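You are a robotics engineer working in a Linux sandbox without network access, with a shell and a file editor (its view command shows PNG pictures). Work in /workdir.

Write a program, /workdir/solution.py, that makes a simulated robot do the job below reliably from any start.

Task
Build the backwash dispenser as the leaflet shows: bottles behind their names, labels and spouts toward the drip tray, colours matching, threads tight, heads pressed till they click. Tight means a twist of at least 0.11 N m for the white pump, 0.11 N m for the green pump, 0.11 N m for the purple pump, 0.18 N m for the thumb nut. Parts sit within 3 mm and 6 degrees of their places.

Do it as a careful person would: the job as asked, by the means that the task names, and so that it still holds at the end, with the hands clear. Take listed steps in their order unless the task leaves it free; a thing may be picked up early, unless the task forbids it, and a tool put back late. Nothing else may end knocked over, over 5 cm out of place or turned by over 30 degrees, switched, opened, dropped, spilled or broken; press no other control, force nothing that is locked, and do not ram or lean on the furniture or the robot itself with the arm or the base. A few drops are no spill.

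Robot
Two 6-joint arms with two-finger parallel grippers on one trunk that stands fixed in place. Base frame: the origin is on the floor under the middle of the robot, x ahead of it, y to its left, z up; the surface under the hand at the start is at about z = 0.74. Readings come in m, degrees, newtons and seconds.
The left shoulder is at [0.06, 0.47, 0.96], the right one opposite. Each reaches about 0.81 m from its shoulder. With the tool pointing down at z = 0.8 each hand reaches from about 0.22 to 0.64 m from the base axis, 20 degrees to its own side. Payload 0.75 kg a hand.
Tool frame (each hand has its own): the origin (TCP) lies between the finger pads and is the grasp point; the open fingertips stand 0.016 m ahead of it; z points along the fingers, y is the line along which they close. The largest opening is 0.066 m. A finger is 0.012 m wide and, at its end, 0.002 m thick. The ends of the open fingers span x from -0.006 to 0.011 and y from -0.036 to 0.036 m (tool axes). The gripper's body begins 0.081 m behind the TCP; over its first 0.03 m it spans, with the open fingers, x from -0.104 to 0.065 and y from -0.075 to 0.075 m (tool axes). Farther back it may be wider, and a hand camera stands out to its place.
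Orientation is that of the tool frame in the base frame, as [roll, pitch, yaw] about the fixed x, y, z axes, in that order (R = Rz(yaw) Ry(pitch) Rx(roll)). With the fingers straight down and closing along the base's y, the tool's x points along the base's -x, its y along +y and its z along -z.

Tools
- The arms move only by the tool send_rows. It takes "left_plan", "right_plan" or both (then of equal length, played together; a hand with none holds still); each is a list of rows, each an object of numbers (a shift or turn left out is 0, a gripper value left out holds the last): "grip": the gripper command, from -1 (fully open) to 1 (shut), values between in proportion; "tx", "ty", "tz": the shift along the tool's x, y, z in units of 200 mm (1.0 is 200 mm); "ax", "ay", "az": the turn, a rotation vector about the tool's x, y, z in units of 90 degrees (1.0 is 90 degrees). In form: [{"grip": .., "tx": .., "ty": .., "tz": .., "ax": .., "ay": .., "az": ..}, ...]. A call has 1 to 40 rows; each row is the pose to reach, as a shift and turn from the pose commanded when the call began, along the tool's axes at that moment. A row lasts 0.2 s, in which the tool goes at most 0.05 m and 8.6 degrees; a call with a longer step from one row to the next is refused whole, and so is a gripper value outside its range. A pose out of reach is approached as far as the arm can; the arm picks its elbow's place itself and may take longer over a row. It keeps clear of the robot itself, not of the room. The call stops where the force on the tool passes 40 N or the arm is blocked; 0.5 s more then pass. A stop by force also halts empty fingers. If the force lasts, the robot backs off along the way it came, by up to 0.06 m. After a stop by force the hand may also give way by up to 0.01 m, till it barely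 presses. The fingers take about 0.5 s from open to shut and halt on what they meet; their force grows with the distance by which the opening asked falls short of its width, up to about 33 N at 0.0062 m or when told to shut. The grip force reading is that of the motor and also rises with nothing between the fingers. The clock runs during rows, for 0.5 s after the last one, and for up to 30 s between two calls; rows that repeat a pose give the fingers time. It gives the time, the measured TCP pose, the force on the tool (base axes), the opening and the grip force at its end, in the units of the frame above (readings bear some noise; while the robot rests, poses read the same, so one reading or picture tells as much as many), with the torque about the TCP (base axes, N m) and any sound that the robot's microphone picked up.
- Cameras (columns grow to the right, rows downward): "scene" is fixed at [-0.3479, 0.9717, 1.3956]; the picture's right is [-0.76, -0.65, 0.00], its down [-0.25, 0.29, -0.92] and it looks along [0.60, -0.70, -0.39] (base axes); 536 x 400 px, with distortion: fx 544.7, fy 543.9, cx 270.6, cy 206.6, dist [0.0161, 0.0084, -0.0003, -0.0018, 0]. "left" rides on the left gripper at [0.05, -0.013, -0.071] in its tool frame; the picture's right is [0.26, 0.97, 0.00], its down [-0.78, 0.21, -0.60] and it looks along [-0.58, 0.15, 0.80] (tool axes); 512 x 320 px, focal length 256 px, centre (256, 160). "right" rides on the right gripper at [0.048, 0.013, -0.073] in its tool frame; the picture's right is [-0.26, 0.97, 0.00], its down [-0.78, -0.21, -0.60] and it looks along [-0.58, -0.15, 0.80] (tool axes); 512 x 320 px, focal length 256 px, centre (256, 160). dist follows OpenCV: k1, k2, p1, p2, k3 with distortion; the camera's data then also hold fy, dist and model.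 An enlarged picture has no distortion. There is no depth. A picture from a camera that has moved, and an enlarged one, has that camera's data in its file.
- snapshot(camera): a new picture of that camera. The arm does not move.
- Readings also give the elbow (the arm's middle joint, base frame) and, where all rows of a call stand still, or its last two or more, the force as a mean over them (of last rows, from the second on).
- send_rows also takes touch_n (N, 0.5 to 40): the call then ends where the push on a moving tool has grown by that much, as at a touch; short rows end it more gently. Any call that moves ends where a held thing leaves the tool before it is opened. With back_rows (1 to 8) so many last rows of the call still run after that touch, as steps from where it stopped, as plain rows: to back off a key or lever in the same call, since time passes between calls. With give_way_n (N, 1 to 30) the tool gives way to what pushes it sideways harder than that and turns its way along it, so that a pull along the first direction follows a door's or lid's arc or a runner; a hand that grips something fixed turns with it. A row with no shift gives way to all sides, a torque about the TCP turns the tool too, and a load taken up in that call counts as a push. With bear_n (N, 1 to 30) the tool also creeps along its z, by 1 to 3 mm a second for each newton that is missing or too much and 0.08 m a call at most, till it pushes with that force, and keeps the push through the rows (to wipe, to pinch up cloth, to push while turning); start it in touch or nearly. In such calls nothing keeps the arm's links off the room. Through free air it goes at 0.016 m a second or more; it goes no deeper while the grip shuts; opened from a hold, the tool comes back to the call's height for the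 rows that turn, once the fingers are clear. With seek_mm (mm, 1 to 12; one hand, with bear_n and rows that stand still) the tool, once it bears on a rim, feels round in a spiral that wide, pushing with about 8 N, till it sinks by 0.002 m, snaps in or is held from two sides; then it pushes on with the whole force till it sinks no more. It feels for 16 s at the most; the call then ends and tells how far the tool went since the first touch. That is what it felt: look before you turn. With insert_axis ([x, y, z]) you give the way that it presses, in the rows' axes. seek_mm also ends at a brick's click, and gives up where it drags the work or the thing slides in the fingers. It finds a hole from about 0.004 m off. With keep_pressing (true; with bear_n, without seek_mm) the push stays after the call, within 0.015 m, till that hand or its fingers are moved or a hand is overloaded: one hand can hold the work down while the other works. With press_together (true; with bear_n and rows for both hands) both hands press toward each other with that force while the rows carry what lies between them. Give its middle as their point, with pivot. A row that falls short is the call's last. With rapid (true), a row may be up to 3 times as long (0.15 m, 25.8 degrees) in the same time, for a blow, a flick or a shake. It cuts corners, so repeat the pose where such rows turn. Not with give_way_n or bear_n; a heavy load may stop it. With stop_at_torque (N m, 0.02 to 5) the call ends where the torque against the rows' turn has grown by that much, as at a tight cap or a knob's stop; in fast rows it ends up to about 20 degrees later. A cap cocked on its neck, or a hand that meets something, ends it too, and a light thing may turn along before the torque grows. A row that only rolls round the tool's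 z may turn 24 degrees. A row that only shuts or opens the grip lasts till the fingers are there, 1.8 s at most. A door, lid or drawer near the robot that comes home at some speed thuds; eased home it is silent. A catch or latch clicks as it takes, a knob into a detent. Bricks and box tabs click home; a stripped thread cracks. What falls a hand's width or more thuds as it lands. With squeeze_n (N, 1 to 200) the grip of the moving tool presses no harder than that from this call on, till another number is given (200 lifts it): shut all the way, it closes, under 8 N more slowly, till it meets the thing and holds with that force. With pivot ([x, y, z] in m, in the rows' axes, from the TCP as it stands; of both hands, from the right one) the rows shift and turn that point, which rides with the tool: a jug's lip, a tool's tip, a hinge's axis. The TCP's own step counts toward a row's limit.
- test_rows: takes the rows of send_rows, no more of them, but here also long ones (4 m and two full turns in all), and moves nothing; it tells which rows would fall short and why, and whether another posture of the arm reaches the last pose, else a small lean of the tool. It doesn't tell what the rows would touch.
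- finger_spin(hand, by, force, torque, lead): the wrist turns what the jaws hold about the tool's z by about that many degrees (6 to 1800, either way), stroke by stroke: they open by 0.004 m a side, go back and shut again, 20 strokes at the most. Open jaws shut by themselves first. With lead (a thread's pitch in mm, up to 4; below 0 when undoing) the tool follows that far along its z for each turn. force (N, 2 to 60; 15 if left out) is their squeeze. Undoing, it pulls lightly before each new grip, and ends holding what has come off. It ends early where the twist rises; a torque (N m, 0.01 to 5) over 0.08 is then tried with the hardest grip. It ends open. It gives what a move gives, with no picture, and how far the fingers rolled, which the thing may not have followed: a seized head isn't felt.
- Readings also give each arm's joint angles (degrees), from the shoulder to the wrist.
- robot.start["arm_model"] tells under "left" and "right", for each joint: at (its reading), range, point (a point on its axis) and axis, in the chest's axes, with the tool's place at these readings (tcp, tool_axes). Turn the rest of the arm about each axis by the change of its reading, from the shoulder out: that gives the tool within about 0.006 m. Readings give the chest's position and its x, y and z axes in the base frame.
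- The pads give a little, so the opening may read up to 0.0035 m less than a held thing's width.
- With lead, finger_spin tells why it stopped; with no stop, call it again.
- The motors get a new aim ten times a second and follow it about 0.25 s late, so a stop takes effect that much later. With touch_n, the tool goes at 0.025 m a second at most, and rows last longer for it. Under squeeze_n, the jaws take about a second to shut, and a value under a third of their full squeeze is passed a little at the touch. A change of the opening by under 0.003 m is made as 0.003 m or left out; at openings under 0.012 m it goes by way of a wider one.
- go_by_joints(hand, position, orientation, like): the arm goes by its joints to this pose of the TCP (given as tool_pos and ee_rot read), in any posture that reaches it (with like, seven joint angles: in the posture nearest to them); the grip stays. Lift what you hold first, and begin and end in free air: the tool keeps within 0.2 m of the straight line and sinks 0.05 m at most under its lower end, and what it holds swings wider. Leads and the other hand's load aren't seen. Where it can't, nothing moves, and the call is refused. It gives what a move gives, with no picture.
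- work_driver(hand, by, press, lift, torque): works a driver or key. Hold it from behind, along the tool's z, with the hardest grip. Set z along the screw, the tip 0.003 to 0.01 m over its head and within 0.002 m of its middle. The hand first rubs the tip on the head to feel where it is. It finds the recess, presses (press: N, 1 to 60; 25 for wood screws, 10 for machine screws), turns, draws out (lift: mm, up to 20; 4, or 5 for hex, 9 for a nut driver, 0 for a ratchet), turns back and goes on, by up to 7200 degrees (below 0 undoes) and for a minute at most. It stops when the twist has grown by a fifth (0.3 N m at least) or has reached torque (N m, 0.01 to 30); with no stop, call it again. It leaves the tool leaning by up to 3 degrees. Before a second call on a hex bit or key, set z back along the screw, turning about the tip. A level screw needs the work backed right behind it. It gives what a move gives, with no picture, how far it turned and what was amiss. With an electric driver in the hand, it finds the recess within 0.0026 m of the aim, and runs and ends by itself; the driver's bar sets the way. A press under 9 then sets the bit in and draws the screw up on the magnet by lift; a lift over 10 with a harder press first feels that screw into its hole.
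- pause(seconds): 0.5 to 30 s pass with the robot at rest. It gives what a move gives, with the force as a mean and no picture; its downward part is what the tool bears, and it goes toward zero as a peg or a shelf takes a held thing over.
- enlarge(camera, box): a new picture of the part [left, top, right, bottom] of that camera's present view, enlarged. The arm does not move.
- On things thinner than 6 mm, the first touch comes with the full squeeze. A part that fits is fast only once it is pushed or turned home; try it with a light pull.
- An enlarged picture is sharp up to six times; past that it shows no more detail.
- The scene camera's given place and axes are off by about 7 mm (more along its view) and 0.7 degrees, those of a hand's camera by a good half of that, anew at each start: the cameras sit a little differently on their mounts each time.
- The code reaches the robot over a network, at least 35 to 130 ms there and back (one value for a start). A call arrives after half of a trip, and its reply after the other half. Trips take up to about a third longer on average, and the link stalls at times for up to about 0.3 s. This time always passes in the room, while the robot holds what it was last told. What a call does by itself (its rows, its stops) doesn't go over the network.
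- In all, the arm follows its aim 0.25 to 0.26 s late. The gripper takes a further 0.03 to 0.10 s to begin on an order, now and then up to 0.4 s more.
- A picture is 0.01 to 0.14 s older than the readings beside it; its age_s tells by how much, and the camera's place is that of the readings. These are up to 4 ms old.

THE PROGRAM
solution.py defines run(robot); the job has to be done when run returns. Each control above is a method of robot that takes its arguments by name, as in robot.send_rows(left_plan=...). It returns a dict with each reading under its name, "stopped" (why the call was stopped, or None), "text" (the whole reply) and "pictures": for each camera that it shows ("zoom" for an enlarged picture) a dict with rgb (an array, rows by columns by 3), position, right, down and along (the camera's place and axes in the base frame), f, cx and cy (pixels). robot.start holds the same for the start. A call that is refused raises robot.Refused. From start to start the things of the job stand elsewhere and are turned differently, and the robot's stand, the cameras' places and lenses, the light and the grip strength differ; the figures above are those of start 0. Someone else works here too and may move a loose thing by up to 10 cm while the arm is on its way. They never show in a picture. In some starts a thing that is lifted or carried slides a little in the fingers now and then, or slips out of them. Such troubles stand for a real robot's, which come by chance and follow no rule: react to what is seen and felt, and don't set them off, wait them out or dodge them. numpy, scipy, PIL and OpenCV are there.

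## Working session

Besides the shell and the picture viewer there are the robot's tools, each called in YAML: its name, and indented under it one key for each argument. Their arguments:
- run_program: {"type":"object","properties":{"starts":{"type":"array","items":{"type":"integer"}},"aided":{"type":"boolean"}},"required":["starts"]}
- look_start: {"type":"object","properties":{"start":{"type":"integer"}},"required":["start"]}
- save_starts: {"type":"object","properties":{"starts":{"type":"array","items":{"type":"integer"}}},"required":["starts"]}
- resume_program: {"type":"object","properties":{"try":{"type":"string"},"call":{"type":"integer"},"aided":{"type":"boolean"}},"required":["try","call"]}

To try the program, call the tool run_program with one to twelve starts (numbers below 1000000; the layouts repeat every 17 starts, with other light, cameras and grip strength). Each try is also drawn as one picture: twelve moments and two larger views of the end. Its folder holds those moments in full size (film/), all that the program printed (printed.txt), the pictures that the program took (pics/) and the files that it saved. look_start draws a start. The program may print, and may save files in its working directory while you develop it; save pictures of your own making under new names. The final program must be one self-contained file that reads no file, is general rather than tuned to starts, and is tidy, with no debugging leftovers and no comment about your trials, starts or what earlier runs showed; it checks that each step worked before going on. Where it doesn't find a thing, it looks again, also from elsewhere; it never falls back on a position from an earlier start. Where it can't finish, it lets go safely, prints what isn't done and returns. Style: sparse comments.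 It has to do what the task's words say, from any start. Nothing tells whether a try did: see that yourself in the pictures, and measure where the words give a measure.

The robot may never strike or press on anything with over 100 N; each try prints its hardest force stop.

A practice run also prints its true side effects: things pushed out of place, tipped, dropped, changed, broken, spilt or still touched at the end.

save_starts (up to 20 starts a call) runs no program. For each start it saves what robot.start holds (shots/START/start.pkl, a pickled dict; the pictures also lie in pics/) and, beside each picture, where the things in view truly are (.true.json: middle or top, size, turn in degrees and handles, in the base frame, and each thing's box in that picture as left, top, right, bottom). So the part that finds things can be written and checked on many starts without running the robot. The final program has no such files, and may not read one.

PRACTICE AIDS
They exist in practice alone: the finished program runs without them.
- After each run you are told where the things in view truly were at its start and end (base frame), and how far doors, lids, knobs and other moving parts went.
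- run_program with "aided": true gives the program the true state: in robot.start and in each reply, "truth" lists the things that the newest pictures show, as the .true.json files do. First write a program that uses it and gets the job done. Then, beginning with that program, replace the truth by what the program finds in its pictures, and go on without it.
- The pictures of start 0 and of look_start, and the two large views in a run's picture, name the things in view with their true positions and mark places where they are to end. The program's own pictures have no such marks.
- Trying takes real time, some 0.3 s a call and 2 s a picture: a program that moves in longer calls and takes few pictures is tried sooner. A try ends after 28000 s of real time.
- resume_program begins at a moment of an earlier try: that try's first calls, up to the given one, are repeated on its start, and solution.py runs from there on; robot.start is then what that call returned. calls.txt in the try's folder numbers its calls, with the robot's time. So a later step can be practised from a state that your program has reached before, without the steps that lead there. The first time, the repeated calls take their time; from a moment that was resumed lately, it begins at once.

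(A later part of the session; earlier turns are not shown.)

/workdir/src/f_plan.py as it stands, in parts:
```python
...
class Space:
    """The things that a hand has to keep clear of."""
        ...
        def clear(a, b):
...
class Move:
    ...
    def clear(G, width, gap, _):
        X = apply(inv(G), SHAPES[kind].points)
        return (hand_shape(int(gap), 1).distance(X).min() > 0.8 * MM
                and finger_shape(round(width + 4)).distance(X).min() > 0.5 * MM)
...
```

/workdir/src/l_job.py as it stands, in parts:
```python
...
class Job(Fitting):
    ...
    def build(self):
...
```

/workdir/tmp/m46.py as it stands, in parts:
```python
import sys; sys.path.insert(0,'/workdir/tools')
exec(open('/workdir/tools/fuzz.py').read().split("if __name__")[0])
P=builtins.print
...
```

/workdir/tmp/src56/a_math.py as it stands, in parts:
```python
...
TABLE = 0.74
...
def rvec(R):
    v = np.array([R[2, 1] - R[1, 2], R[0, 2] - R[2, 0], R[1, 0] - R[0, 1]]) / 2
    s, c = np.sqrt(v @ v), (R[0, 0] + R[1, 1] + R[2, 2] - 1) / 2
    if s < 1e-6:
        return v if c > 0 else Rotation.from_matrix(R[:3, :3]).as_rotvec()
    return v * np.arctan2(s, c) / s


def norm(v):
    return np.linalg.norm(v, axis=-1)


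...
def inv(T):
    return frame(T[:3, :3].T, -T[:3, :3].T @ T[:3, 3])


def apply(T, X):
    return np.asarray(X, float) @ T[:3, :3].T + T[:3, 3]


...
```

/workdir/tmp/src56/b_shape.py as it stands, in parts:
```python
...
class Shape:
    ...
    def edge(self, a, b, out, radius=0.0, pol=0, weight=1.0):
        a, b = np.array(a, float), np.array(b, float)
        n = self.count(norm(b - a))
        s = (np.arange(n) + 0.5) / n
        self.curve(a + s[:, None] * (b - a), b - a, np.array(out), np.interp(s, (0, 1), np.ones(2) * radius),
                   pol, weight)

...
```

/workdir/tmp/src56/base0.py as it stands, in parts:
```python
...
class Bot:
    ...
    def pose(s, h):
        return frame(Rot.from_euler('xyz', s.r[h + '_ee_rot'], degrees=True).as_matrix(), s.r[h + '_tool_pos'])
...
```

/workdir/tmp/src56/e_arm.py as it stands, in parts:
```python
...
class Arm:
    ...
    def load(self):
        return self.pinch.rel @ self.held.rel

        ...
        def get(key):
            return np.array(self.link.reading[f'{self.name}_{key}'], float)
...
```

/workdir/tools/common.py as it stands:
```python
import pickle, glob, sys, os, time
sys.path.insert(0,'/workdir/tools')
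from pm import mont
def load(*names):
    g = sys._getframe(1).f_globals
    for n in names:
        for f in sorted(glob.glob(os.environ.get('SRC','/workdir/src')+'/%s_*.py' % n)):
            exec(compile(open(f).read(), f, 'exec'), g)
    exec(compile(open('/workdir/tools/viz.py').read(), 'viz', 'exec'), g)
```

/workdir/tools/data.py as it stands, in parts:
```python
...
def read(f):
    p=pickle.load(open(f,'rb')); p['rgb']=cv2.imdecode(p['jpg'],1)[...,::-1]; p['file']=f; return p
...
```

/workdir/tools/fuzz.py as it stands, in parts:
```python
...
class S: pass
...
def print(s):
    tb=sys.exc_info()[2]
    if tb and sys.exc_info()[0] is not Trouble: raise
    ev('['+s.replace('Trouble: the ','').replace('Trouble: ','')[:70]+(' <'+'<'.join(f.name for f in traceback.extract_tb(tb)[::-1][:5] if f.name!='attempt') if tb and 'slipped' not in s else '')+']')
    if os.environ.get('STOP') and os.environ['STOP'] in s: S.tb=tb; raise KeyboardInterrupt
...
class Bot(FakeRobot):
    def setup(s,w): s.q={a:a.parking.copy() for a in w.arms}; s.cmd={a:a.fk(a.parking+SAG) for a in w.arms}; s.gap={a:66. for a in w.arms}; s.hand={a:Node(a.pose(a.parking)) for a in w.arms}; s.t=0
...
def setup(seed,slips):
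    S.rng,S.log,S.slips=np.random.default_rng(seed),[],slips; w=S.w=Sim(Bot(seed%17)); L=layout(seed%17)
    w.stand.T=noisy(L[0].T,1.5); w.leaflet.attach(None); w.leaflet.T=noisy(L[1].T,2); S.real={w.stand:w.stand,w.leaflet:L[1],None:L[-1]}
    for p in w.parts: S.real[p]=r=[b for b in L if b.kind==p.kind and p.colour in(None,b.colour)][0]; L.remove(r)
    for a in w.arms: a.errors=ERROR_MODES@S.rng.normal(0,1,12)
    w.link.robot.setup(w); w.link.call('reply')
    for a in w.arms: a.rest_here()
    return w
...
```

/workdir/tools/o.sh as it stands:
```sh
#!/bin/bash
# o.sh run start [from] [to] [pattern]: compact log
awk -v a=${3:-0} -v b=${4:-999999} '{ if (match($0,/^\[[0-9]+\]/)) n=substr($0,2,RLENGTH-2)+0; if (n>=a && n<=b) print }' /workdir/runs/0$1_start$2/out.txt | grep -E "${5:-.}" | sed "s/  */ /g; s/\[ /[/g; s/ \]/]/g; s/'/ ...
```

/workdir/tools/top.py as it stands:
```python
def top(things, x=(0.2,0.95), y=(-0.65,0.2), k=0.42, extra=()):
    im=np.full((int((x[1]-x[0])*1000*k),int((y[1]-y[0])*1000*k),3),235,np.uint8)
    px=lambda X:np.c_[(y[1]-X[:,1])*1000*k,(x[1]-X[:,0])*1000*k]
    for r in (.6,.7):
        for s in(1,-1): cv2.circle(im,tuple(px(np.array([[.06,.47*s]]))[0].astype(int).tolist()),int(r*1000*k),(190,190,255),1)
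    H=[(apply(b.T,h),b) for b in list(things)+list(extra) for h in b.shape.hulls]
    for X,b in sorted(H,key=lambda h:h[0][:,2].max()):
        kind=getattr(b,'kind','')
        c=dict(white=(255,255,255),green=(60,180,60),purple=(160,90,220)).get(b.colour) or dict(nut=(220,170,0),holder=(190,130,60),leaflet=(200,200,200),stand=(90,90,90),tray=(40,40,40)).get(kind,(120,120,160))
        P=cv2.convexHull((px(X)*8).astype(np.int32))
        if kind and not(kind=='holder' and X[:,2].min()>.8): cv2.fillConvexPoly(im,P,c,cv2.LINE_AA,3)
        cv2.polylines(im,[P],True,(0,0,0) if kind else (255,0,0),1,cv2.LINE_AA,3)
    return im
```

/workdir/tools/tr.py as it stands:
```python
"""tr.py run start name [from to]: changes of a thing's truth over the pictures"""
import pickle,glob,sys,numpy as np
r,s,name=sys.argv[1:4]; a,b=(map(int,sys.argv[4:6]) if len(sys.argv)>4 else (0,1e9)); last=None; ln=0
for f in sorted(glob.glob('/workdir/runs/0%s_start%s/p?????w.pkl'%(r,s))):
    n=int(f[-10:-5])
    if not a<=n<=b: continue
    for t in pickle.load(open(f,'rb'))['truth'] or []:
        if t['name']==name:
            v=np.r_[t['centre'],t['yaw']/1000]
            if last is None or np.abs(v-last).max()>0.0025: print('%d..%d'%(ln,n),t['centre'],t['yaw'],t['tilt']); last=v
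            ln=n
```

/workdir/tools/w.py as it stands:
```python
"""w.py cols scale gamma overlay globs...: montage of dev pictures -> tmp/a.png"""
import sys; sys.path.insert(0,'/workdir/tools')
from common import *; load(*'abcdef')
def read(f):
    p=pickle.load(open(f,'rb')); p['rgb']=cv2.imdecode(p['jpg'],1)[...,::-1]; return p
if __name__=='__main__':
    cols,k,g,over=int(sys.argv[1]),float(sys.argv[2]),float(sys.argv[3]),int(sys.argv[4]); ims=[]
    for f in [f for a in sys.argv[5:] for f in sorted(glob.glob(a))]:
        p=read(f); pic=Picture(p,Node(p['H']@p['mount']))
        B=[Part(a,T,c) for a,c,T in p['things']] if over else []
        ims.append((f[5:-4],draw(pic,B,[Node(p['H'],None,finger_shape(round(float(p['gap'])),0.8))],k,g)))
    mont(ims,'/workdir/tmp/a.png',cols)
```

```bash
cd /workdir; for s in 191 192 193 194 195 196 197 198 199; do echo == $s; W=100 tools/o.sh 48 $s 0 9999 "PRINT|Error|left the tool|end:" | grep -v "slipped out" | head -14; done
```

```text
== 191
[119] PRINT DROP tray [434.3 -54.2 783.4] yaw 173.9 tilt 4.0 [505.5 -25.2 752.] yaw -6.6 tilt 0.0
[144] * send_rows stopped in row 8 (right hand): the held thing left the tool; the commanded pose is
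[219] PRINT Trouble: the tray cannot be picked up.
[334] PRINT DROP grid [354.3 -24.6 784.8] yaw 174.8 tilt 1.0 [505.5 -25.2 756.] yaw -6.6 tilt 0.0
[418] PRINT DROP purple bottle [532.7 -57.3 812.2] yaw -6.8 tilt 1.4 [557.1 -101.6 752.] yaw -6.6 ti
[529] PRINT DROP green bottle [530. 425.7 898.8] yaw 77.1 tilt 0.8 [565.1 -32.1 752.] yaw -6.6 tilt 
[616] PRINT DROP white bottle [512.2 136.9 805.7] yaw 6.9 tilt 1.8 [573.1 37.4 752.] yaw -6.6 tilt 0
[713] end: real 1008 s, cpu 138 s, clock 1120.6
== 192
[201] PRINT DROP tray [410.2 -12.5 810.7] yaw 9.5 tilt 0.7 [481.7 32.6 752.] yaw 6.8 tilt 0.0
[292] PRINT DROP grid [381.2 142.3 783.9] yaw 175.1 tilt 0.7 [481.7 32.6 756.] yaw 6.8 tilt 0.0
[394] PRINT DROP purple bottle [474.5 87.6 808.9] yaw 6.2 tilt 1.9 [549.6 -29.8 752.] yaw 6.8 tilt 0
[494] PRINT DROP green bottle [404. 413.6 794.9] yaw 37.3 tilt 0.5 [541.3 39.7 752.] yaw 6.8 tilt 0.
[627] PRINT DROP white bottle [462.9 263.4 788.] yaw -10.7 tilt 4.2 [533. 109.2 752.] yaw 6.8 tilt 0
[708] end: real 1032 s, cpu 142 s, clock 1068.4
== 193
[110] PRINT DROP tray [381.7 -106.1 785.] yaw 179.8 tilt 1.4 [464.1 -35.4 752.] yaw 1.8 tilt 0.0
[297] PRINT Trouble: cannot find: [nut].
[420] PRINT Trouble: cannot find: [nut].
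[521] PRINT DROP grid [348.5 -24.8 988.4] yaw 6.7 tilt 0.7 [464.1 -35.4 756.] yaw 1.8 tilt 0.0
[672] PRINT Trouble: cannot find: [grid].
[817] PRINT Trouble: cannot find: [grid].
[967] PRINT Trouble: cannot find: [grid].
[1123] PRINT Trouble: cannot find: [grid].
[1272] PRINT Trouble: cannot find: [grid].
[1272] end: real 1863 s, cpu 420 s, clock None
== 194
[121] PRINT DROP tray [505.2 5.2 790.1] yaw -0.2 tilt 0.2 [508.9 0.7 752.] yaw -0.7 tilt 0.0
[183] PRINT DROP grid [351.4 104.5 797.1] yaw 109.1 tilt 9.9 [508.9 0.7 756.] yaw -0.7 tilt 0.0
[290] PRINT DROP purple bottle [443.4 22.5 802.8] yaw -22.5 tilt 7.6 [568.1 -69.9 752.] yaw -0.7 til
[423] PRINT Trouble: cannot find: [green pump].
[528] PRINT DROP green bottle [561.3 7.5 828.3] yaw -0.8 tilt 1.7 [568.9 0.1 752.] yaw -0.7 tilt 0.0
[607] PRINT DROP white bottle [467. 171.8 788.1] yaw -3.4 tilt 5.1 [569.7 70.1 752.] yaw -0.7 tilt 0
[706] end: real 1108 s, cpu 208 s, clock 1091.3
== 195
[133] PRINT DROP tray [430. -35.6 782.6] yaw 27.8 tilt 2.1 [527.3 75.6 752.] yaw 6.3 tilt 0.0
[193] PRINT DROP grid [357.9 344.4 880.7] yaw 47.3 tilt 6.3 [527.3 75.6 756.] yaw 6.3 tilt 0.0
[391] PRINT Trouble: cannot find: [grid].
[578] PRINT Trouble: cannot find: [grid].
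[730] PRINT Trouble: cannot find: [grid].
[910] PRINT Trouble: cannot find: [grid].
[1174] PRINT Trouble: cannot find: [grid].
[1174] end: real 1632 s, cpu 353 s, clock None
== 196
[143] PRINT DROP tray [369. -70.2 784.6] yaw -2.1 tilt 0.7 [523.1 50.3 752.] yaw -1.9 tilt 0.0
[217] PRINT DROP grid [377.6 134.2 788.7] yaw 167.0 tilt 0.4 [523.1 50.3 756.] yaw -1.9 tilt 0.0
[293] PRINT DROP purple bottle [522.7 159.1 798.8] yaw 14.3 tilt 3.0 [580.8 -21.7 752.] yaw -1.9 til
[461] PRINT DROP green bottle [511.4 476. 789.4] yaw 60.5 tilt 1.1 [583. 48.3 752.] yaw -1.9 tilt 0.
[525] PRINT DROP white bottle [573.9 118.6 811.4] yaw -1.7 tilt 0.5 [585.3 118.3 752.] yaw -1.9 tilt
[627] end: real 895 s, cpu 129 s, clock 888.1
== 197
[156] PRINT DROP tray [512.8 24.6 784.] yaw 2.6 tilt 0.3 [521.9 48. 752.] yaw 2.4 tilt 0.0
[229] PRINT DROP grid [510.7 47.9 790.4] yaw -178.0 tilt 0.5 [521.9 48. 756.] yaw 2.4 tilt 0.0
[389] PRINT Trouble: cannot find: [grid].
[529] PRINT Trouble: cannot find: [grid].
[668] PRINT Trouble: cannot find: [grid].
[807] PRINT Trouble: cannot find: [grid].
[941] PRINT Trouble: cannot find: [grid].
[941] end: real 1441 s, cpu 320 s, clock None
== 198
[130] PRINT DROP tray [538.6 -77.7 783.] yaw 3.8 tilt 0.7 [548.3 -73.8 752.] yaw 3.1 tilt 0.0
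[204] PRINT DROP grid [426.5 21.1 783.3] yaw -2.7 tilt 2.4 [548.3 -73.8 756.] yaw 3.1 tilt 0.0
[274] PRINT Trouble: the grid does not sit right.
[383] PRINT DROP purple bottle [446.8 62.1 793.7] yaw 4.6 tilt 1.7 [612. -140.5 752.] yaw 3.1 tilt 0
[501] PRINT DROP green bottle [464.2 24.9 797.4] yaw 3.3 tilt 0.7 [608.2 -70.6 752.] yaw 3.1 tilt 0.
[605] PRINT DROP white bottle [597.2 1.1 808.5] yaw 2.3 tilt 0.7 [604.5 -0.7 752.] yaw 3.1 tilt 0.0
[685] end: real 983 s, cpu 143 s, clock 989.5
== 199
[119] PRINT DROP tray [555.2 78. 787.9] yaw 6.0 tilt 0.3 [559. 82.6 752.] yaw 4.4 tilt 0.0
[182] PRINT DROP grid [447.9 150.3 786.3] yaw 2.2 tilt 1.8 [559. 82.6 756.] yaw 4.4 tilt 0.0
[267] PRINT DROP purple bottle [404.7 501.4 900.8] yaw 148.9 tilt 2.4 [624.2 17.4 752.] yaw 4.4 tilt
[414] PRINT Trouble: cannot find: [purple bottle].
[560] PRINT Trouble: cannot find: [purple bottle].
[1107] PRINT Trouble: cannot find: [purple bottle].
[1377] PRINT Trouble: cannot find: [purple bottle].
[1510] PRINT Trouble: cannot find: [purple bottle].
[1510] end: real 2136 s, cpu 425 s, clock None
```

```bash
cd /workdir && W=200 tools/o.sh 48 198 495 600 "PRINT| < |examine|recheck|plan|track|take|discover|measure|STEP|sight" | head -60;  python tools/tr.py 48 198 'conditioner refill bottle' | tr '\n' ';'
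```

```text
[496] track (True, green bottle, 0.81 40, [-0.22 0.37 0.02] mm [0. 0.09 0.33] deg, [-0.15 -0. 1.06] mm [-0.03 0.25 -0.03] deg)
[498] take (True, green bottle, gap 23.5 of 24.6, [1.81 0.01 0.86] mm [0.19 0.31 0.33] deg)
[500] measure (0.94 25, [0.71 -0.26 0.26] mm [0.29 0.31 0.27] deg, sd, [0.41 0.28 0.62] mm [0.89 0.47 0.97] deg, gap 23.5, ([-0.5, -0.1, -2.4]))
[501] PRINT DROP green bottle [464.2 24.9 797.4] yaw 3.3 tilt 0.7 [608.2 -70.6 752.] yaw 3.1 tilt 0.0
[503] PRINT Trouble: the green bottle slipped out.
[503] send < follow < travel < travel < travel < go < carry < bring < install < fit < attempt
[509] discover (right, 508, [])
[512] recheck (True, green bottle, False, [338.9 -28. 762.9] yaw 57.8 tilt 89.8)
[512] plan ==== green bottle right cost 9.7 relay grasp [-2.6 -1.5 116.4] yaw -150.0 tilt 105.0 lean 33/75 q [38. 61. 53. 36. 66. 14.] [16. 38. 108. -96. 69. 141.]
[514] track (False, green bottle, 0.35 18, [-0.21 0.88 -2.64] mm [1.2 -0.04 1.27] deg, [-0.04 -0.05 -0.11] mm [0. -0. -0.01] deg)
[514] take (False, green bottle, gap 66.0 of 24.6, [-0.98 -4.9 -53.28] mm [0.19 -0.02 0.81] deg)
[517] recheck (True, green bottle, False, [432.7 -27.3 763.7] yaw -38.9 tilt 91.1)
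[517] plan ==== green bottle right cost 4.2 relay grasp [-5. 0. 110.3] yaw -0.0 tilt 112.5 lean 24/68 q [68. 43. 87. -32. 47. 85.] [16. 48. 80. -65. 86. -54.]
[519] track (True, green bottle, 0.95 59, [-0.35 1.31 -0.23] mm [0.39 -0.16 -0.88] deg, [-0. 0. 0.08] mm [-0. 0. -0.] deg)
[521] track (True, green bottle, 0.94 49, [-2.25 -0.85 1.03] mm [-0.45 0.13 0.91] deg, [0. -0.01 0.21] mm [0. 0. 0.] deg)
[523] take (True, green bottle, gap 23.5 of 24.6, [-0.2 -0.01 0.31] mm [-0.08 -0.03 -0.07] deg)
[525] measure (0.93 26, [0.17 0.01 -0.99] mm [-0.44 -0.14 -1.21] deg, sd, [0.51 0.22 0.85] mm [1.62 0.37 0.6] deg, gap 23.5, ([0.5, 0.5, -3.5]))
[527] measure (0.92 30, [0.16 0.2 -0.34] mm [-0.7 0.13 -0.34] deg, sd, [0.49 0.29 0.78] mm [1.3 0.31 0.7] deg, gap 23.5, ([0.3, -1.1, -3.1]))
[529] measure (0.92 28, [-0.07 -0.09 0.21] mm [0.11 0.15 0.39] deg, sd, [0.51 0.24 0.83] mm [1.55 0.34 0.65] deg, gap 23.5, ([-0.7, -0.5, -3.1]))
[531] measure (0.96 26, [0.09 -0.24 0.22] mm [0.45 0.97 0.83] deg, sd, [0.53 0.23 0.86] mm [1.62 0.38 0.63] deg, gap 23.5, ([0.1, -0.4, -3.3]))
[533] measure (0.93 26, [-0.17 -0.1 0.33] mm [0.12 0.03 0.18] deg, sd, [0.54 0.25 0.86] mm [1.4 0.34 0.69] deg, gap 23.5, ([-1.1, -0.1, -2.4]))
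[535] measure (0.91 26, [-0.12 0.17 0.2] mm [-0.51 -0.23 -0.46] deg, sd, [0.52 0.23 0.84] mm [1.55 0.37 0.55] deg, gap 23.5, ([-4.9, -1.8, 0.3]))
[542] plan ==== green bottle right cost 2.3 relay grasp [-3.5 0. 116.] yaw -0.0 tilt 180.0 lean 0/0 q [-6. 34. 79. -1. 67. 77.] [47. 41. 66. -1. 73. 130.]
[544] track (True, green bottle, 0.92 39, [1.27 -0.42 -0.02] mm [0.01 -0.03 0.12] deg, [0. 0. -1.34] mm [-0.02 -0.08 -0.] deg)
[546] track (True, green bottle, 0.91 40, [0.16 0.02 0.] mm [-0. -0.02 0.09] deg, [-0.01 -0. 0.16] mm [0.01 -0.07 0.] deg)
[548] take (True, green bottle, gap 23.5 of 24.6, [1.48 0.03 0.08] mm [0.15 0.14 -0.35] deg)
[550] measure (0.95 37, [0.31 -0.3 -0.85] mm [-0.28 0.04 0.45] deg, sd, [0.38 0.16 0.53] mm [0.35 0.26 0.98] deg, gap 23.5, ([-0.3, -0.9, -1.6]))
[552] measure (0.95 37, [0.06 0.01 -0.08] mm [-0. 0.02 -0.09] deg, sd, [0.38 0.16 0.53] mm [0.35 0.27 0.97] deg, gap 23.5, ([-4. , -5.3, -1.8]))
[557] plan ==== green bottle right cost 2.3 direct grasp [0.3 0.2 117.3] yaw -150.0 tilt 142.5 lean 38/38 q [34. 42. 73. 40. 70. -109.] [37. 50. 56. -4. 37. 2.]
[559] track (True, green bottle, 0.95 36, [-1.39 -0.33 -0.03] mm [0.01 0.01 0.29] deg, [-0.22 -0. -1.35] mm [0.04 -0.07 -0.03] deg)
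[561] track (True, green bottle, 0.94 39, [-0.36 -0.34 -0.] mm [0. 0.02 0.18] deg, [-0.01 -0. 0.16] mm [0.03 -0.05 -0.02] deg)
[563] take (True, green bottle, gap 23.5 of 24.6, [-0.01 0.01 0.74] mm [-0.01 -0.06 -0.22] deg)
[565] measure (0.93 29, [0.19 0.08 -0.29] mm [-0.1 0.28 -0.14] deg, sd, [0.55 0.25 0.73] mm [0.88 0.81 1.18] deg, gap 23.5, ([0. , -0.7, -2.8]))
[567] measure (0.90 31, [1.43 -0.13 2.23] mm [-0.44 -0.99 -0.55] deg, sd, [0.46 0.23 0.66] mm [0.73 0.75 0.94] deg, gap 23.5, ([1.7, 1.4, 1.2]))
[572] measure (0.94 112, [0.38 0.1 -0.67] mm [0.77 -1.32 0.56] deg, sd, [0.13 0.16 0.18] mm [0.37 0.14 0.45] deg, gap 23.5, ([0. , 0. , 0.7]))
[572] sight [5.08 2.79 56.52 1.07 -1.98 -0.43] sc 0.95 F [0. 0. 0.7] err [-0.2 -0.3 0.5] tilt 2
[576] measure (0.96 120, [0.04 -0.04 -0.2] mm [-0.22 0.07 -0.13] deg, sd, [0.12 0.16 0.17] mm [0.34 0.14 0.41] deg, gap 23.5, ([0. , -0.1, 0.6]))
[576] sight [-0.14 1.82 20. 0.4 -0.05 0.34] sc 0.95 F [0. -0.1 0.6] err [-0.3 0.3 -0.] tilt 1
[588] measure (0.90 107, [0.15 -0.01 -0.07] mm [-0.2 0.08 0.07] deg, sd, [0.12 0.17 0.18] mm [0.42 0.14 0.49] deg, gap 23.5, ([0.2, 0.4, 1.2]))
[588] sight [0.42 0.37 0.58 0.27 0.3 0.16] sc 0.90 F [0.2 0.4 1.2] err [-0.3 0. -0.4] tilt 0
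[595] sight [0.2 -0.56 0.12 0.04 0.08 -0.03] sc 0.92 F [5.2 3.9 -0.7] err [0.3 0.3 0.1] tilt 0
[595] STEP fit (green bottle,) True ([0.608, -0.074, 0.814], [0.752, 0.876], -177.0, 0) clock 864.0 real 864
[595] plan ==== white bottle left cost 4.1 direct grasp [-0.5 0.9 117.2] yaw 120.0 tilt 127.5 lean 53/52 q [-15. 17. 131. -121. 29. 146.] [-36. 54. 54. -44. 25. 53.]
[598] track (True, white bottle, 0.92 32, [-1.49 3.1 -0.04] mm [-0.01 0.02 1.77] deg, [-0.43 -0.01 -2.26] mm [-0.04 -0.03 0.06] deg)
[600] track (True, white bottle, 0.93 34, [-0.09 0.2 -0.02] mm [0. 0.02 -1.46] deg, [-0.09 0. -0.19] mm [-0.03 -0.06 0.04] deg)
0..5 [0.384, 0.343, 0.802] 122.0 0;480..484 [0.383, 0.344, 0.852] 122.0 0;484..486 [0.415, 0.051, 0.836] -87.0 2;486..494 [0.417, 0.05, 0.802] -86.0 0;496..500 [0.418, 0.05, 0.848] -86.0 0;500..508 [0.37, -0.029, 0.766] 0.0 90;521..525 [0.371, -0.03, 0.79] -65.0 90;525..527 [0.371, -0.031, 0.814] -76.0 90;527..529 [0.37, -0.033, 0.839] -82.0 90;529..531 [0.37, -0.033, 0.865] -83.0 90;531..533 [0.37, -0.033, 0.89] -85.0 90;533..535 [0.545, -0.517, 0.838] -87.0 2;535..542 [0.551, -0.523, 0.802] -87.0 0;546..550 [0.548, -0.522, 0.849] -87.0 0;550..552 [0.424, -0.086, 0.839] -87.0 1;552..559 [0.425, -0.082, 0.802] -87.0 0;561..565 [0.422, -0.084, 0.848] -86.0 1;565..567 [0.61, -0.071, 0.871] -177.0 2;571..574 [0.608, -0.072, 0.834] -177.0 1;575..586 [0.609, -0.073, 0.815] -177.0 0;
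```

```bash
cd /workdir && ls runs/048_start198/p005[0-4]*w.pkl | xargs -n1 basename | tr '\n' ' '; python tools/w.py 3 0.8 1 1 runs/048_start198/p00{508,511,516,542,544,559}w.pkl
```

```text
p00500w.pkl p00508w.pkl p00511w.pkl p00514w.pkl p00516w.pkl p00519w.pkl p00521w.pkl p00525w.pkl p00527w.pkl p00529w.pkl p00531w.pkl p00533w.pkl p00535w.pkl p00542w.pkl p00544w.pkl p00546w.pkl 
```

View /workdir/tmp/a.png

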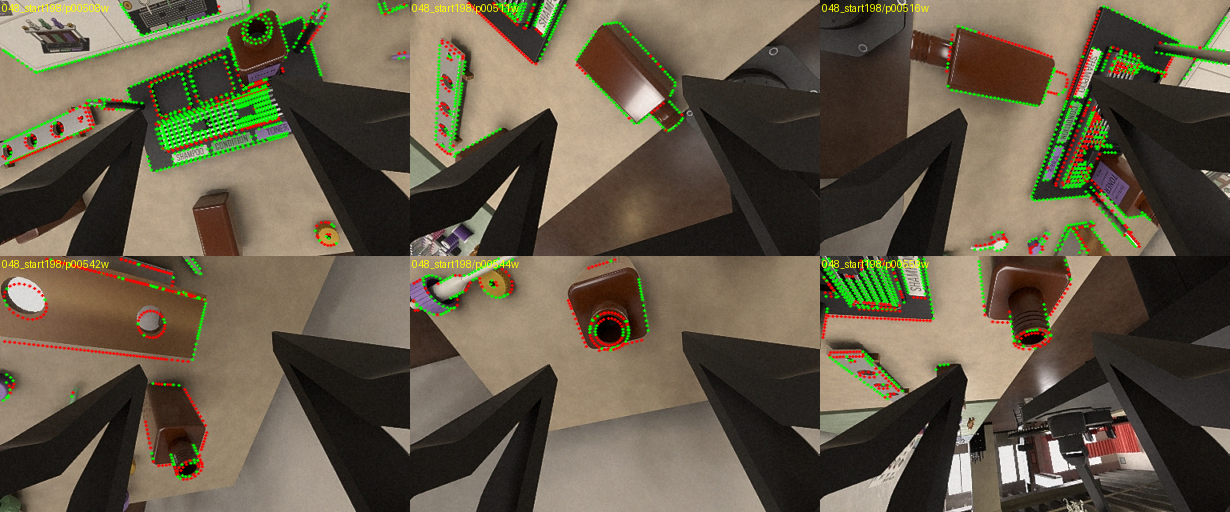

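```bash
cd /workdir && for a in "195 drip grid" "197 drip grid" "193 drip grid" "193 drip tray" "194 green pump" "194 toner refill bottle" "199 toner refill bottle" "191 drip tray"; do set -- $a; s=$1; shift; echo "== $s $*"; python tools/tr.py 48 $s "$*" | tr '\n' ';' | cut -c1-700; echo; done; f() { ls runs/048_start$1/p0*w.pkl | awk -v n=$2 '{ if (substr($0,length($0)-9,5)+0>n) print }' | head -$3; }; python tools/w.py 3 0.8 1 0 $(f 195 197 3) $(f 197 233 3) $(f 193 114 3) $(f 194 294 3)
```

```text
== 195 drip grid
0..5 [0.325, 0.384, 0.755] -65.0 0;185..192 [0.326, 0.387, 0.802] -65.0 0;192..200 [0.333, 0.314, 0.755] -53.0 127;

== 197 drip grid
0..5 [0.347, 0.221, 0.755] -97.0 0;221..228 [0.346, 0.22, 0.801] -96.0 1;228..236 [0.538, 0.045, 0.777] -88.0 83;

== 193 drip grid
0..11 [0.277, 0.076, 0.755] 101.0 0;513..520 [0.275, 0.072, 0.795] 102.0 1;520..528 [0.12, -0.343, 0.015] 59.0 0;

== 193 drip tray
0..5 [0.302, -0.173, 0.749] -93.0 0;104..109 [0.3, -0.172, 0.797] -93.0 0;109..117 [0.386, -0.108, 0.763] -92.0 18;469..474 [0.386, -0.11, 0.807] -94.0 12;474..476 [0.461, -0.035, 0.794] -89.0 2;480..483 [0.458, -0.038, 0.776] -89.0 1;484..499 [0.459, -0.035, 0.762] -89.0 0;

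== 194 green pump
0..5 [0.294, -0.016, 0.751] -40.0 79;289..297 [0.223, -0.193, 0.012] -34.0 82;

== 194 toner refill bottle
0..5 [0.5, 0.222, 0.802] 165.0 0;249..253 [0.497, 0.224, 0.85] 165.0 0;253..255 [0.384, 0.09, 0.843] -122.0 0;255..257 [0.415, 0.262, 0.842] -120.0 5;257..264 [0.411, 0.269, 0.802] -121.0 0;266..270 [0.41, 0.27, 0.852] -121.0 0;270..272 [0.384, 0.09, 0.838] -121.0 1;272..280 [0.383, 0.089, 0.802] -121.0 0;282..289 [0.384, 0.087, 0.85] -122.0 1;289..297 [0.347, 0.046, 0.766] -97.0 90;458..462 [0.346, 0.047, 0.79] -97.0 90;462..464 [0.345, 0.049, 0.814] -96.0 90;464..466 [0.345, 0.05, 0.839] -97.0 90;466..468 [0.346, 0.051, 0.865] -96.0 90;468..470 [0.346, 0.05, 0.891] -96.0 90;470..472 [0.383, -0.126, 0.839] -1.0 1;472..480 [0.381, -0.128, 0.802] -2.0 0;482..486 [0.381, -0.128, 0.851] -2.0 0;

== 199 toner refill bottle
0..5 [0.551, 0.308, 0.802] 114.0 0;247..251 [0.55, 0.309, 0.849] 114.0 1;251..253 [0.399, 0.518, 0.845] 65.0 1;253..260 [0.397, 0.517, 0.802] 64.0 0;262..266 [0.395, 0.518, 0.853] 65.0 0;266..274 [-0.176, 0.401, 0.026] -75.0 90;

== 191 drip tray
0..5 [0.356, -0.161, 0.749] -101.0 0;114..118 [0.355, -0.161, 0.8] -100.0 1;118..126 [0.432, -0.051, 0.756] -96.0 17;163..173 [0.429, -0.051, 0.755] -97.0 17;274..278 [0.429, -0.051, 0.803] -97.0 16;278..280 [0.507, -0.021, 0.796] -96.0 1;284..287 [0.505, -0.023, 0.773] -97.0 0;288..294 [0.506, -0.024, 0.762] -97.0 1;
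```

View /workdir/tmp/a.png

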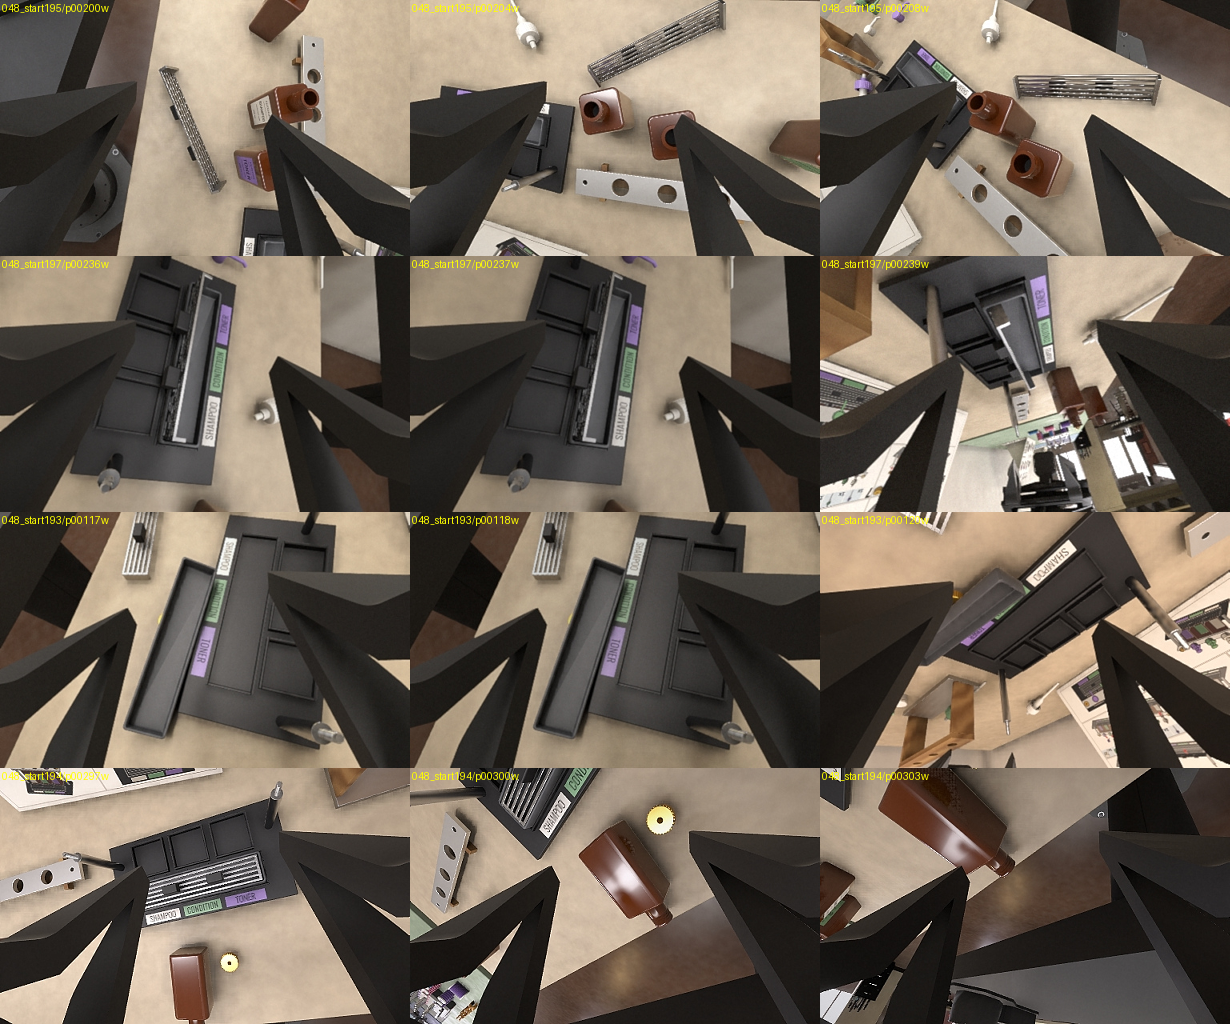

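```bash
cd /workdir && sed -n 1,75p src/g_world.py; sed -n 173,215p src/e_arm.py; grep -n "def bearing" -A22 src/e_arm.py; cat tools/fz.sh; wc -l tools/fuzz.py; tail -42 tools/fuzz.py
```

```text
# ---------------------------------------------------------------- getting about and getting one's bearings

SIGHT_LINES = np.array([pointing(azimuth, slant, roll) for slant in (0, 15, 30, 45, 60)
                        for azimuth in range(0, 360, 30 if slant else 360) for roll in range(0, 360, 30)])
ERROR_MODES = np.c_[np.diag([0.3, 0.35, 0.35, 0.5, 0.5, 0.5, 0.5, 0.7, 0.3]), [-1.0, 0, 0, 2.8, 0, 0, 0, 0, 0],
                    [0, 0.85, -1.3, 0, 1.7, 0, 0, 0, 0], [0, 0, 0, 0, 0, 2.4, 0, 0, 0]]


def whitener(cov):
    return np.linalg.inv(np.linalg.cholesky(cov))


class Bearings:
    """Knows where the hands truly are and moves them through free air."""

    def __init__(self, robot):
        self.link = Link(robot)
        self.arms = self.link.arms
        self.stand = Part('stand', shift(0.55, 0, TABLE))
        self.leaflet = Part('leaflet', shift(0.63, 0, TABLE))
        self.leaflet.attach(self.stand)
        self.things, self.sightings = [self.stand, self.leaflet], []
        self.bench, self.floor, self.bounds = self.stand.T, TABLE + 0.13, (-0.55, 0.7)
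        self.parked, self.chance, self.leaflet_seen = [], np.random.default_rng(0), 10

    def other(self, arm):
        return self.arms[arm is self.arms[0]]

    def inland(self, X):
        """How far points are from the bench's edges."""
        x, y, _ = np.moveaxis(apply(inv(self.bench), X), -1, 0)
        return np.min([x + 0.27, 0.36 - x, 0.63 - abs(y)], axis=0)

    def bodies(self, *without):
        return [b for b in self.things if b not in without] + [b for arm in self.arms for b in (arm.fingers, arm.body)]

    def space(self, *without, arm=None):
        bodies = [b for b in self.things if b not in without and not (arm and b is arm.held)]
        return Space(bodies + ([self.other(arm).body, self.other(arm).fingers] if arm else []), self.bounds, self.floor)

    def go(self, arm, q, speed=1.0):
        other = self.other(arm)
        if other not in self.parked:
            self.travel(other, other.parking)
        self.parked = [other]
        self.travel(arm, q, speed)

    def travel(self, arm, q, speed=1.0):
        if q is None:
            raise Trouble(f'the {arm} arm finds no place to look from')
        if arm.astray or arm.flipped:
            arm.reset(arm.parking if arm.flipped else arm.q)
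        arm.trust_joints()
        arm.rebase()
        stopped = arm.follow(self.space(arm=arm).route(arm, q, round(float(arm.gap)), self.inland), speed)
        arm.rebase()
        if stopped:
            raise Trouble(f'the {arm} arm was stopped on its way: {stopped}')

    def vantage(self, arm, X, weights, targets, distances, others, near=0.33, wish=None):
        """The share of the weighted points that the arm's camera can see at best, and the posture for it."""
        eye = arm.camera.rel[:3, 3]
        sight = shift(*eye) @ align(EZ, (0.004, 0, 0.016) - eye)
        H = np.vstack([shift(*t) @ SIGHT_LINES @ shift(z=-d) @ inv(sight) for t in targets for d in distances])
        Q = arm.joints(H)
        keep = (strain(Q) < 4) & (H[:, 2, 3] > self.floor + 0.04)
        H, Q = H[keep], Q[keep]
        C = H @ arm.camera.rel
        c = (X - C[:, None, :3, 3]) @ C[:, :3, :3]
        gain = arm.sees(c) * np.minimum(near / norm(c), 1) ** 2 * weights
        gain *= np.exp(-0.05 * strain(Q) - np.abs(Q - arm.q).max(1) / 1500)[:, None]
        if wish:
            gain *= wish(Q, C)[:, None]
        aims = np.array(aims)
        s = np.linspace(0, len(way), 4 * len(way) + int(np.abs(np.diff(aims, axis=0)).sum() / 3) + 1)

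        def at(s):
            return [self.fk(q) for q in np.array([np.interp(s, range(len(aims)), a) for a in aims.T]).T]
        fine = at(s)
        d = np.array([twist(inv(A) @ B) for A, B in zip(fine, fine[1:])])
        time = np.r_[0, np.cumsum(np.maximum(norm(d[:, :3]) / 0.04, norm(d[:, 3:]) / (7.5 * DEG)))]
        n = int(time[-1] / speed) + 1
        pace = np.r_[0.35, 0.7, np.ones(n - 2), 0.7, 0.35] if n > 3 else np.ones(n)
        poses = at(np.interp(np.cumsum(pace) / pace.sum() * time[-1], time, s))
        stopped = self.send(poses[:-1] + [fine[-1]] * (1 + rest), **options)
        if free and not stopped:
            self.bias += learning * (np.clip(aims[-1] - self.q - self.taut * PLAY, -4, 4) - self.bias)
        return stopped

    def relax(self):
        """Takes the strain off whatever the hand holds."""
        self.bias, self.taut = SAG.copy(), np.zeros(6)
        self.follow([self.q], 0.3, free=False)

    def slide(self, T, speed=0.25, via=(), **options):
        way = self.joints([S for A, B in zip([self.hand.T, *via], [*via, T]) for S in steps(A, B, 8, 4)])
        if np.abs(np.diff(np.vstack([self.q, way]), axis=0)).max() > 45 or way[:, 2].min() < 20:
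            raise Trouble(f'the {self.name} arm cannot get there')
        stopped = self.follow(way, speed, **options)
        self.rebase()
        return stopped

    def miss(self, T, point):
        """What takes the hand to T: the shift of a point of it and a turn, in the room's axes."""
        H = self.hand.T
        return np.r_[apply(T, point) - apply(H, point), rvec(T[:3, :3] @ H[:3, :3].T)]

    def jacobian(self, point):
        return np.array([self.miss(self.pose(self.q + 0.01 * d), point) / 0.01 for d in np.eye(6)]).T

    def edge(self, T, scale, point):
        """One short step toward T that spares joints which would first have to take up their play."""
        miss, J, best = self.miss(T, point) / scale, self.jacobian(point) / scale[:, None], None
        for use in itertools.product((0, 1), repeat=3):
            use = np.r_[use, 1, 1, 1]
            A = J * use
107:    def bearing(self, q, X, slack):
108-        """The posture like q that has the load at X, tilted by at most some degrees."""
109-        T = self.pose(q) @ self.load
110-        T = turn(unit(np.cross(T[:3, 2], EZ)), max(angle(T[:3, 2], EZ) - slack, 0)) @ T
111-        return self.joints(shift(*X - apply(T, self.held.shape.middle)) @ T @ inv(self.load))
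112-
113-    def model(self):
114-        return self.fk(self.q + self.offsets(self.q))
115-
116-    def trust_sight(self):
117-        T, M = self.hand.rel, self.model()
118-        self.fix = np.r_[T[:3, 3] - M[:3, 3], rvec(T[:3, :3] @ M[:3, :3].T)]
119-
120-    def trust_joints(self):
121-        self.fix = np.zeros(6)
122-        self.update()
123-
124-    def update(self):
125-        def get(key):
126-            return np.array(self.link.reading[f'{self.name}_{key}'], float)
127-        self.read = frame(Rotation.from_euler('xyz', get('ee_rot'), degrees=True).as_matrix(), get('tool_pos'))
128-        self.q = self.ik(self.read)
129-        self.flipped = get('joint angles')[5] < 0
# fz.sh slips from to -> tmp/fz.txt
cd /workdir; export OMP_NUM_THREADS=1 OPENBLAS_NUM_THREADS=1; rm -rf /tmp/fzsrc; cp -r src /tmp/fzsrc; export SRC=/tmp/fzsrc
seq $2 $3 | xargs -P2 -n1 python tools/fuzz.py $1 > tmp/fz.txt 2>&1
154 tools/fuzz.py
        r.attach(w.link.robot.hand[arm])
    def release(w,arm,onto=None):
        p=arm.held; r=S.real[p]
        if r.parent is w.link.robot.hand[arm]:
            r.attach(onto)
            if onto: r.T=flat(*w.place(p)[:3,3],yaw_of(r.T))
            for b in S.real.values():
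                if b.parent is r: b.attach(None)
            if not onto and p.kind!='pump' and tilt_of(r.T)<25: r.T=flat(*r.p[:2],TABLE if r.p[2]<TABLE+.006 else r.p[2]+.004,yaw_of(r.T))
            elif not onto: r.T=shift(z=TABLE)@grounded(r.shape,r.T)
        return Job.release(w,arm,onto)
    def measure(w,arm,pics=None):
        p=arm.held; rel=p.rel; w.copy(p,.2); arm.pinch.T,p.rel=p.T@inv(rel),rel; return .9
    def find_hand(w,*a,**k): pass
    def find_stand(w,arm): return True
    def sight(w,arm,p,seat):
        if norm(S.real[p].middle-p.middle)>.02 or angle(p.T[:3,2],S.real[p].T[:3,2])>20 and not arm.held: return .3
        w.measure(arm) if arm.held else w.copy(p,.2); return .9
    def press(w,*a): w.link.heard='snap'
def layout(n):
    T=list(log_of(SURVEYS[n])['truth'].values()); things=[Part(k,P,c) for k,c,P in pickle.load(open('/workdir/tmp/things%d.pkl'%n,'rb'))]
    things=[b for b in things if b.kind not in('bottle','nut')]+[Part(kind_of(t['name']),true_pose(t),colour_of(t['name'])) for t in T if kind_of(t['name']) in('bottle','nut') and abs(t['centre'][1])<.68]
    if n==9: things[1].T=things[0].T@shift(.17)
    bar,=[b for b in things if b.kind=='bar']; bar.rel[2,3]=TABLE+.014
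    return things+[Part('rest',flat(*bar.p[:2],TABLE,yaw_of(bar.T)))]
def setup(seed,slips):
    S.rng,S.log,S.slips=np.random.default_rng(seed),[],slips; w=S.w=Sim(Bot(seed%17)); L=layout(seed%17)
    w.stand.T=noisy(L[0].T,1.5); w.leaflet.attach(None); w.leaflet.T=noisy(L[1].T,2); S.real={w.stand:w.stand,w.leaflet:L[1],None:L[-1]}
    for p in w.parts: S.real[p]=r=[b for b in L if b.kind==p.kind and p.colour in(None,b.colour)][0]; L.remove(r)
    for a in w.arms: a.errors=ERROR_MODES@S.rng.normal(0,1,12)
    w.link.robot.setup(w); w.link.call('reply')
    for a in w.arms: a.rest_here()
    return w
def trial(seed,slips):
    w=setup(seed,slips); t0=time.time()
    try: w.build()
    except KeyboardInterrupt: pass
    except Exception: ev('CRASH '+traceback.format_exc()[-700:])
    s=' '.join(S.log); builtins.print(seed,'L%d'%(seed%17),'FAIL' if 'Not done' in s or 'CRASH' in s else 'hit' if 'HIT' in s else 'ok','%.0fs'%(time.time()-t0),s,flush=True)
if __name__=='__main__':
    for seed in map(int,sys.argv[2:]): trial(seed,float(sys.argv[1]))
    if os.environ.get('THEN'): w=S.w; exec(os.environ['THEN'])
```

```bash
cd /workdir && cat > tools/heights.py <<'E'
"""heights.py seeds: carry heights in the kinematic sim (kind mean/max height mm, length cm, least inland cm)"""
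import sys; argv=sys.argv; __name__='x'; exec(open('/workdir/tools/fuzz.py').read())
_route=Space.route; R=[]
def route(sp,arm,goal,gap,edge):
    way=_route(sp,arm,goal,gap,edge)
    if arm.held:
        P=[arm.pose(a+s*(b-a))@arm.load for a,b in zip([arm.q]+way,way) for s in np.linspace(0,1,5)]; sh=arm.held.shape
        X=np.array([apply(T,sh.middle) for T in P]); h=np.array([apply(T,sh.corners)[:,2].min()-TABLE for T in P])[1:]*1000
        d=np.maximum(norm(np.diff(X,axis=0)),[norm(rvec(inv(A)@B))*.3 for A,B in zip(P,P[1:])])
        if d.sum()>.04: R.append((arm.held.kind,d@h/d.sum(),h.max(),d.sum()*100,edge(X).min()*100,(arm.held.colour or ' ')[0]))
    return way
Space.route=route
_agenda=Job.agenda
def agenda(w):
    for step in _agenda(w):
        if os.environ.get('UPTO','drawing') in step[0]: return
        yield step
Job.agenda=agenda
for seed in map(int,argv[1:]):
    R.clear(); w=setup(seed,0); w.build()
    builtins.print(seed%17,' '.join('%s%s %.0f/%.0f l%.0f i%.0f;'%(r[5].strip(),r[0][:3],*r[1:5]) for r in R if r[0]!='pump' or 'UPTO' in os.environ),'|',' '.join(l for l in S.log if 'HIT' in l or 'roub' in l or 'Not' in l)[:150],flush=True)
    pickle.dump(R,open('/tmp/h%d.pkl'%seed,'wb'))
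E
cat > tools/hs.sh <<'E'
cd /workdir; export OMP_NUM_THREADS=1 OPENBLAS_NUM_THREADS=1; rm -f /tmp/h[0-9]*.pkl
seq ${1:-0} ${2:-16} | xargs -P2 -n1 python tools/heights.py 2>&1 | sort -n > tmp/hs.txt
python - <<'F'
import glob,pickle,numpy as np
R=[r for f in glob.glob('/tmp/h[0-9]*.pkl') for r in pickle.load(open(f,'rb'))]
for k in dict.fromkeys(r[0] for r in R):
    A=np.array([r[1:5] for r in R if r[0]==k]); print(k,len(A),'length %.0f mean h %.0f, share of carries over 100 mm %.2f'%(A[:,2].sum(),A[:,0]@A[:,2]/A[:,2].sum(),(A[:,1]>100).mean()))
F
E
time bash tools/hs.sh; cat tmp/hs.txt
```

```text
tray 17 length 341 mean h 48, share of carries over 100 mm 0.00
grid 20 length 832 mean h 88, share of carries over 100 mm 0.20
bottle 63 length 2752 mean h 82, share of carries over 100 mm 0.17
pump 7 length 391 mean h 52, share of carries over 100 mm 0.00
0 tra 46/49 l20 i9; gri 41/49 l20 i8; gri 50/56 l13 i12; pbot 41/50 l24 i12; pbot 67/79 l24 i12; gbot 72/125 l128 i6; wbot 55/72 l39 i21; | 
1 tra 48/49 l19 i11; gri 51/56 l23 i7; gri 43/52 l13 i12; gri 50/56 l13 i12; pbot 65/80 l35 i16; gbot 57/72 l38 i12; wbot 67/79 l30 i14; | 
2 tra 48/50 l17 i14; gri 48/56 l42 i4; pbot 41/49 l19 i12; pbot 67/79 l22 i12; gbot 145/162 l67 i16; wbot 68/80 l29 i20; | 
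3 tra 47/50 l16 i13; gri 50/56 l23 i2; pbot 67/80 l30 i14; gbot 39/49 l46 i11; gbot 65/75 l35 i12; wbot 68/80 l37 i19; | 
4 tra 43/49 l22 i11; gri 121/173 l40 i10; pbot 41/49 l16 i12; pbot 67/80 l24 i12; gbot 144/162 l65 i18; wbot 68/80 l30 i19; | 
5 tra 45/48 l23 i7; gri 53/56 l21 i8; pbot 62/72 l35 i22; gbot 62/72 l53 i12; wbot 56/72 l36 i19; | 
6 tra 45/49 l22 i9; gri 51/56 l23 i6; pbot 67/80 l30 i16; gbot 146/164 l71 i12; wbot 67/77 l40 i17; | 
7 tra 61/75 l25 i9; gri 183/216 l125 i9; pbot 41/49 l39 i12; pbot 67/77 l24 i12; gbot 146/162 l82 i16; wbot 55/72 l40 i20; | 
8 tra 43/47 l17 i12; gri 129/146 l104 i8; pbot 65/80 l33 i18; gbot 149/162 l107 i16; wbot 68/80 l29 i20; | 
9 tra 48/49 l20 i9; gri 51/56 l21 i9; pbot 65/80 l32 i19; gbot 69/78 l63 i14; wbot 68/80 l29 i19; | 
10 tra 47/50 l22 i10; gri 38/56 l99 i8; wbot 137/163 l42 i17; gbot 65/76 l63 i9; pbot 54/69 l29 i12; pbot 67/80 l19 i12; | 
11 tra 47/49 l18 i11; gri 48/56 l29 i10; pbot 40/49 l49 i12; pbot 66/76 l28 i12; gbot 131/140 l129 i10; gbot 67/80 l23 i12; wbot 67/79 l37 i18; | 
12 tra 45/49 l19 i10; gri 50/56 l16 i12; wbot 58/72 l41 i14; gbot 142/162 l59 i23; pbot 41/49 l26 i15; pbot 50/72 l80 i15; | 
13 tra 48/49 l17 i9; gri 66/78 l33 i8; pbot 65/78 l30 i19; gbot 60/72 l56 i10; wbot 65/76 l62 i20; | 
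14 tra 47/50 l21 i10; gri 33/56 l84 i6; pbot 41/49 l17 i12; pbot 67/79 l24 i12; gbot 144/162 l66 i17; wbot 68/80 l39 i18; | 
15 tra 48/50 l20 i11; gri 50/56 l25 i8; pbot 42/49 l29 i12; pbot 67/80 l20 i12; gbot 56/72 l43 i14; wbot 53/72 l50 i17; | 
16 tra 48/50 l22 i8; gri 152/205 l63 i11; pbot 38/49 l31 i12; pbot 62/75 l51 i12; wbot 69/80 l27 i9; gbot 97/162 l102 i19; | 
real	3m11.974s
user	6m6.863s
sys	0m3.929s
```

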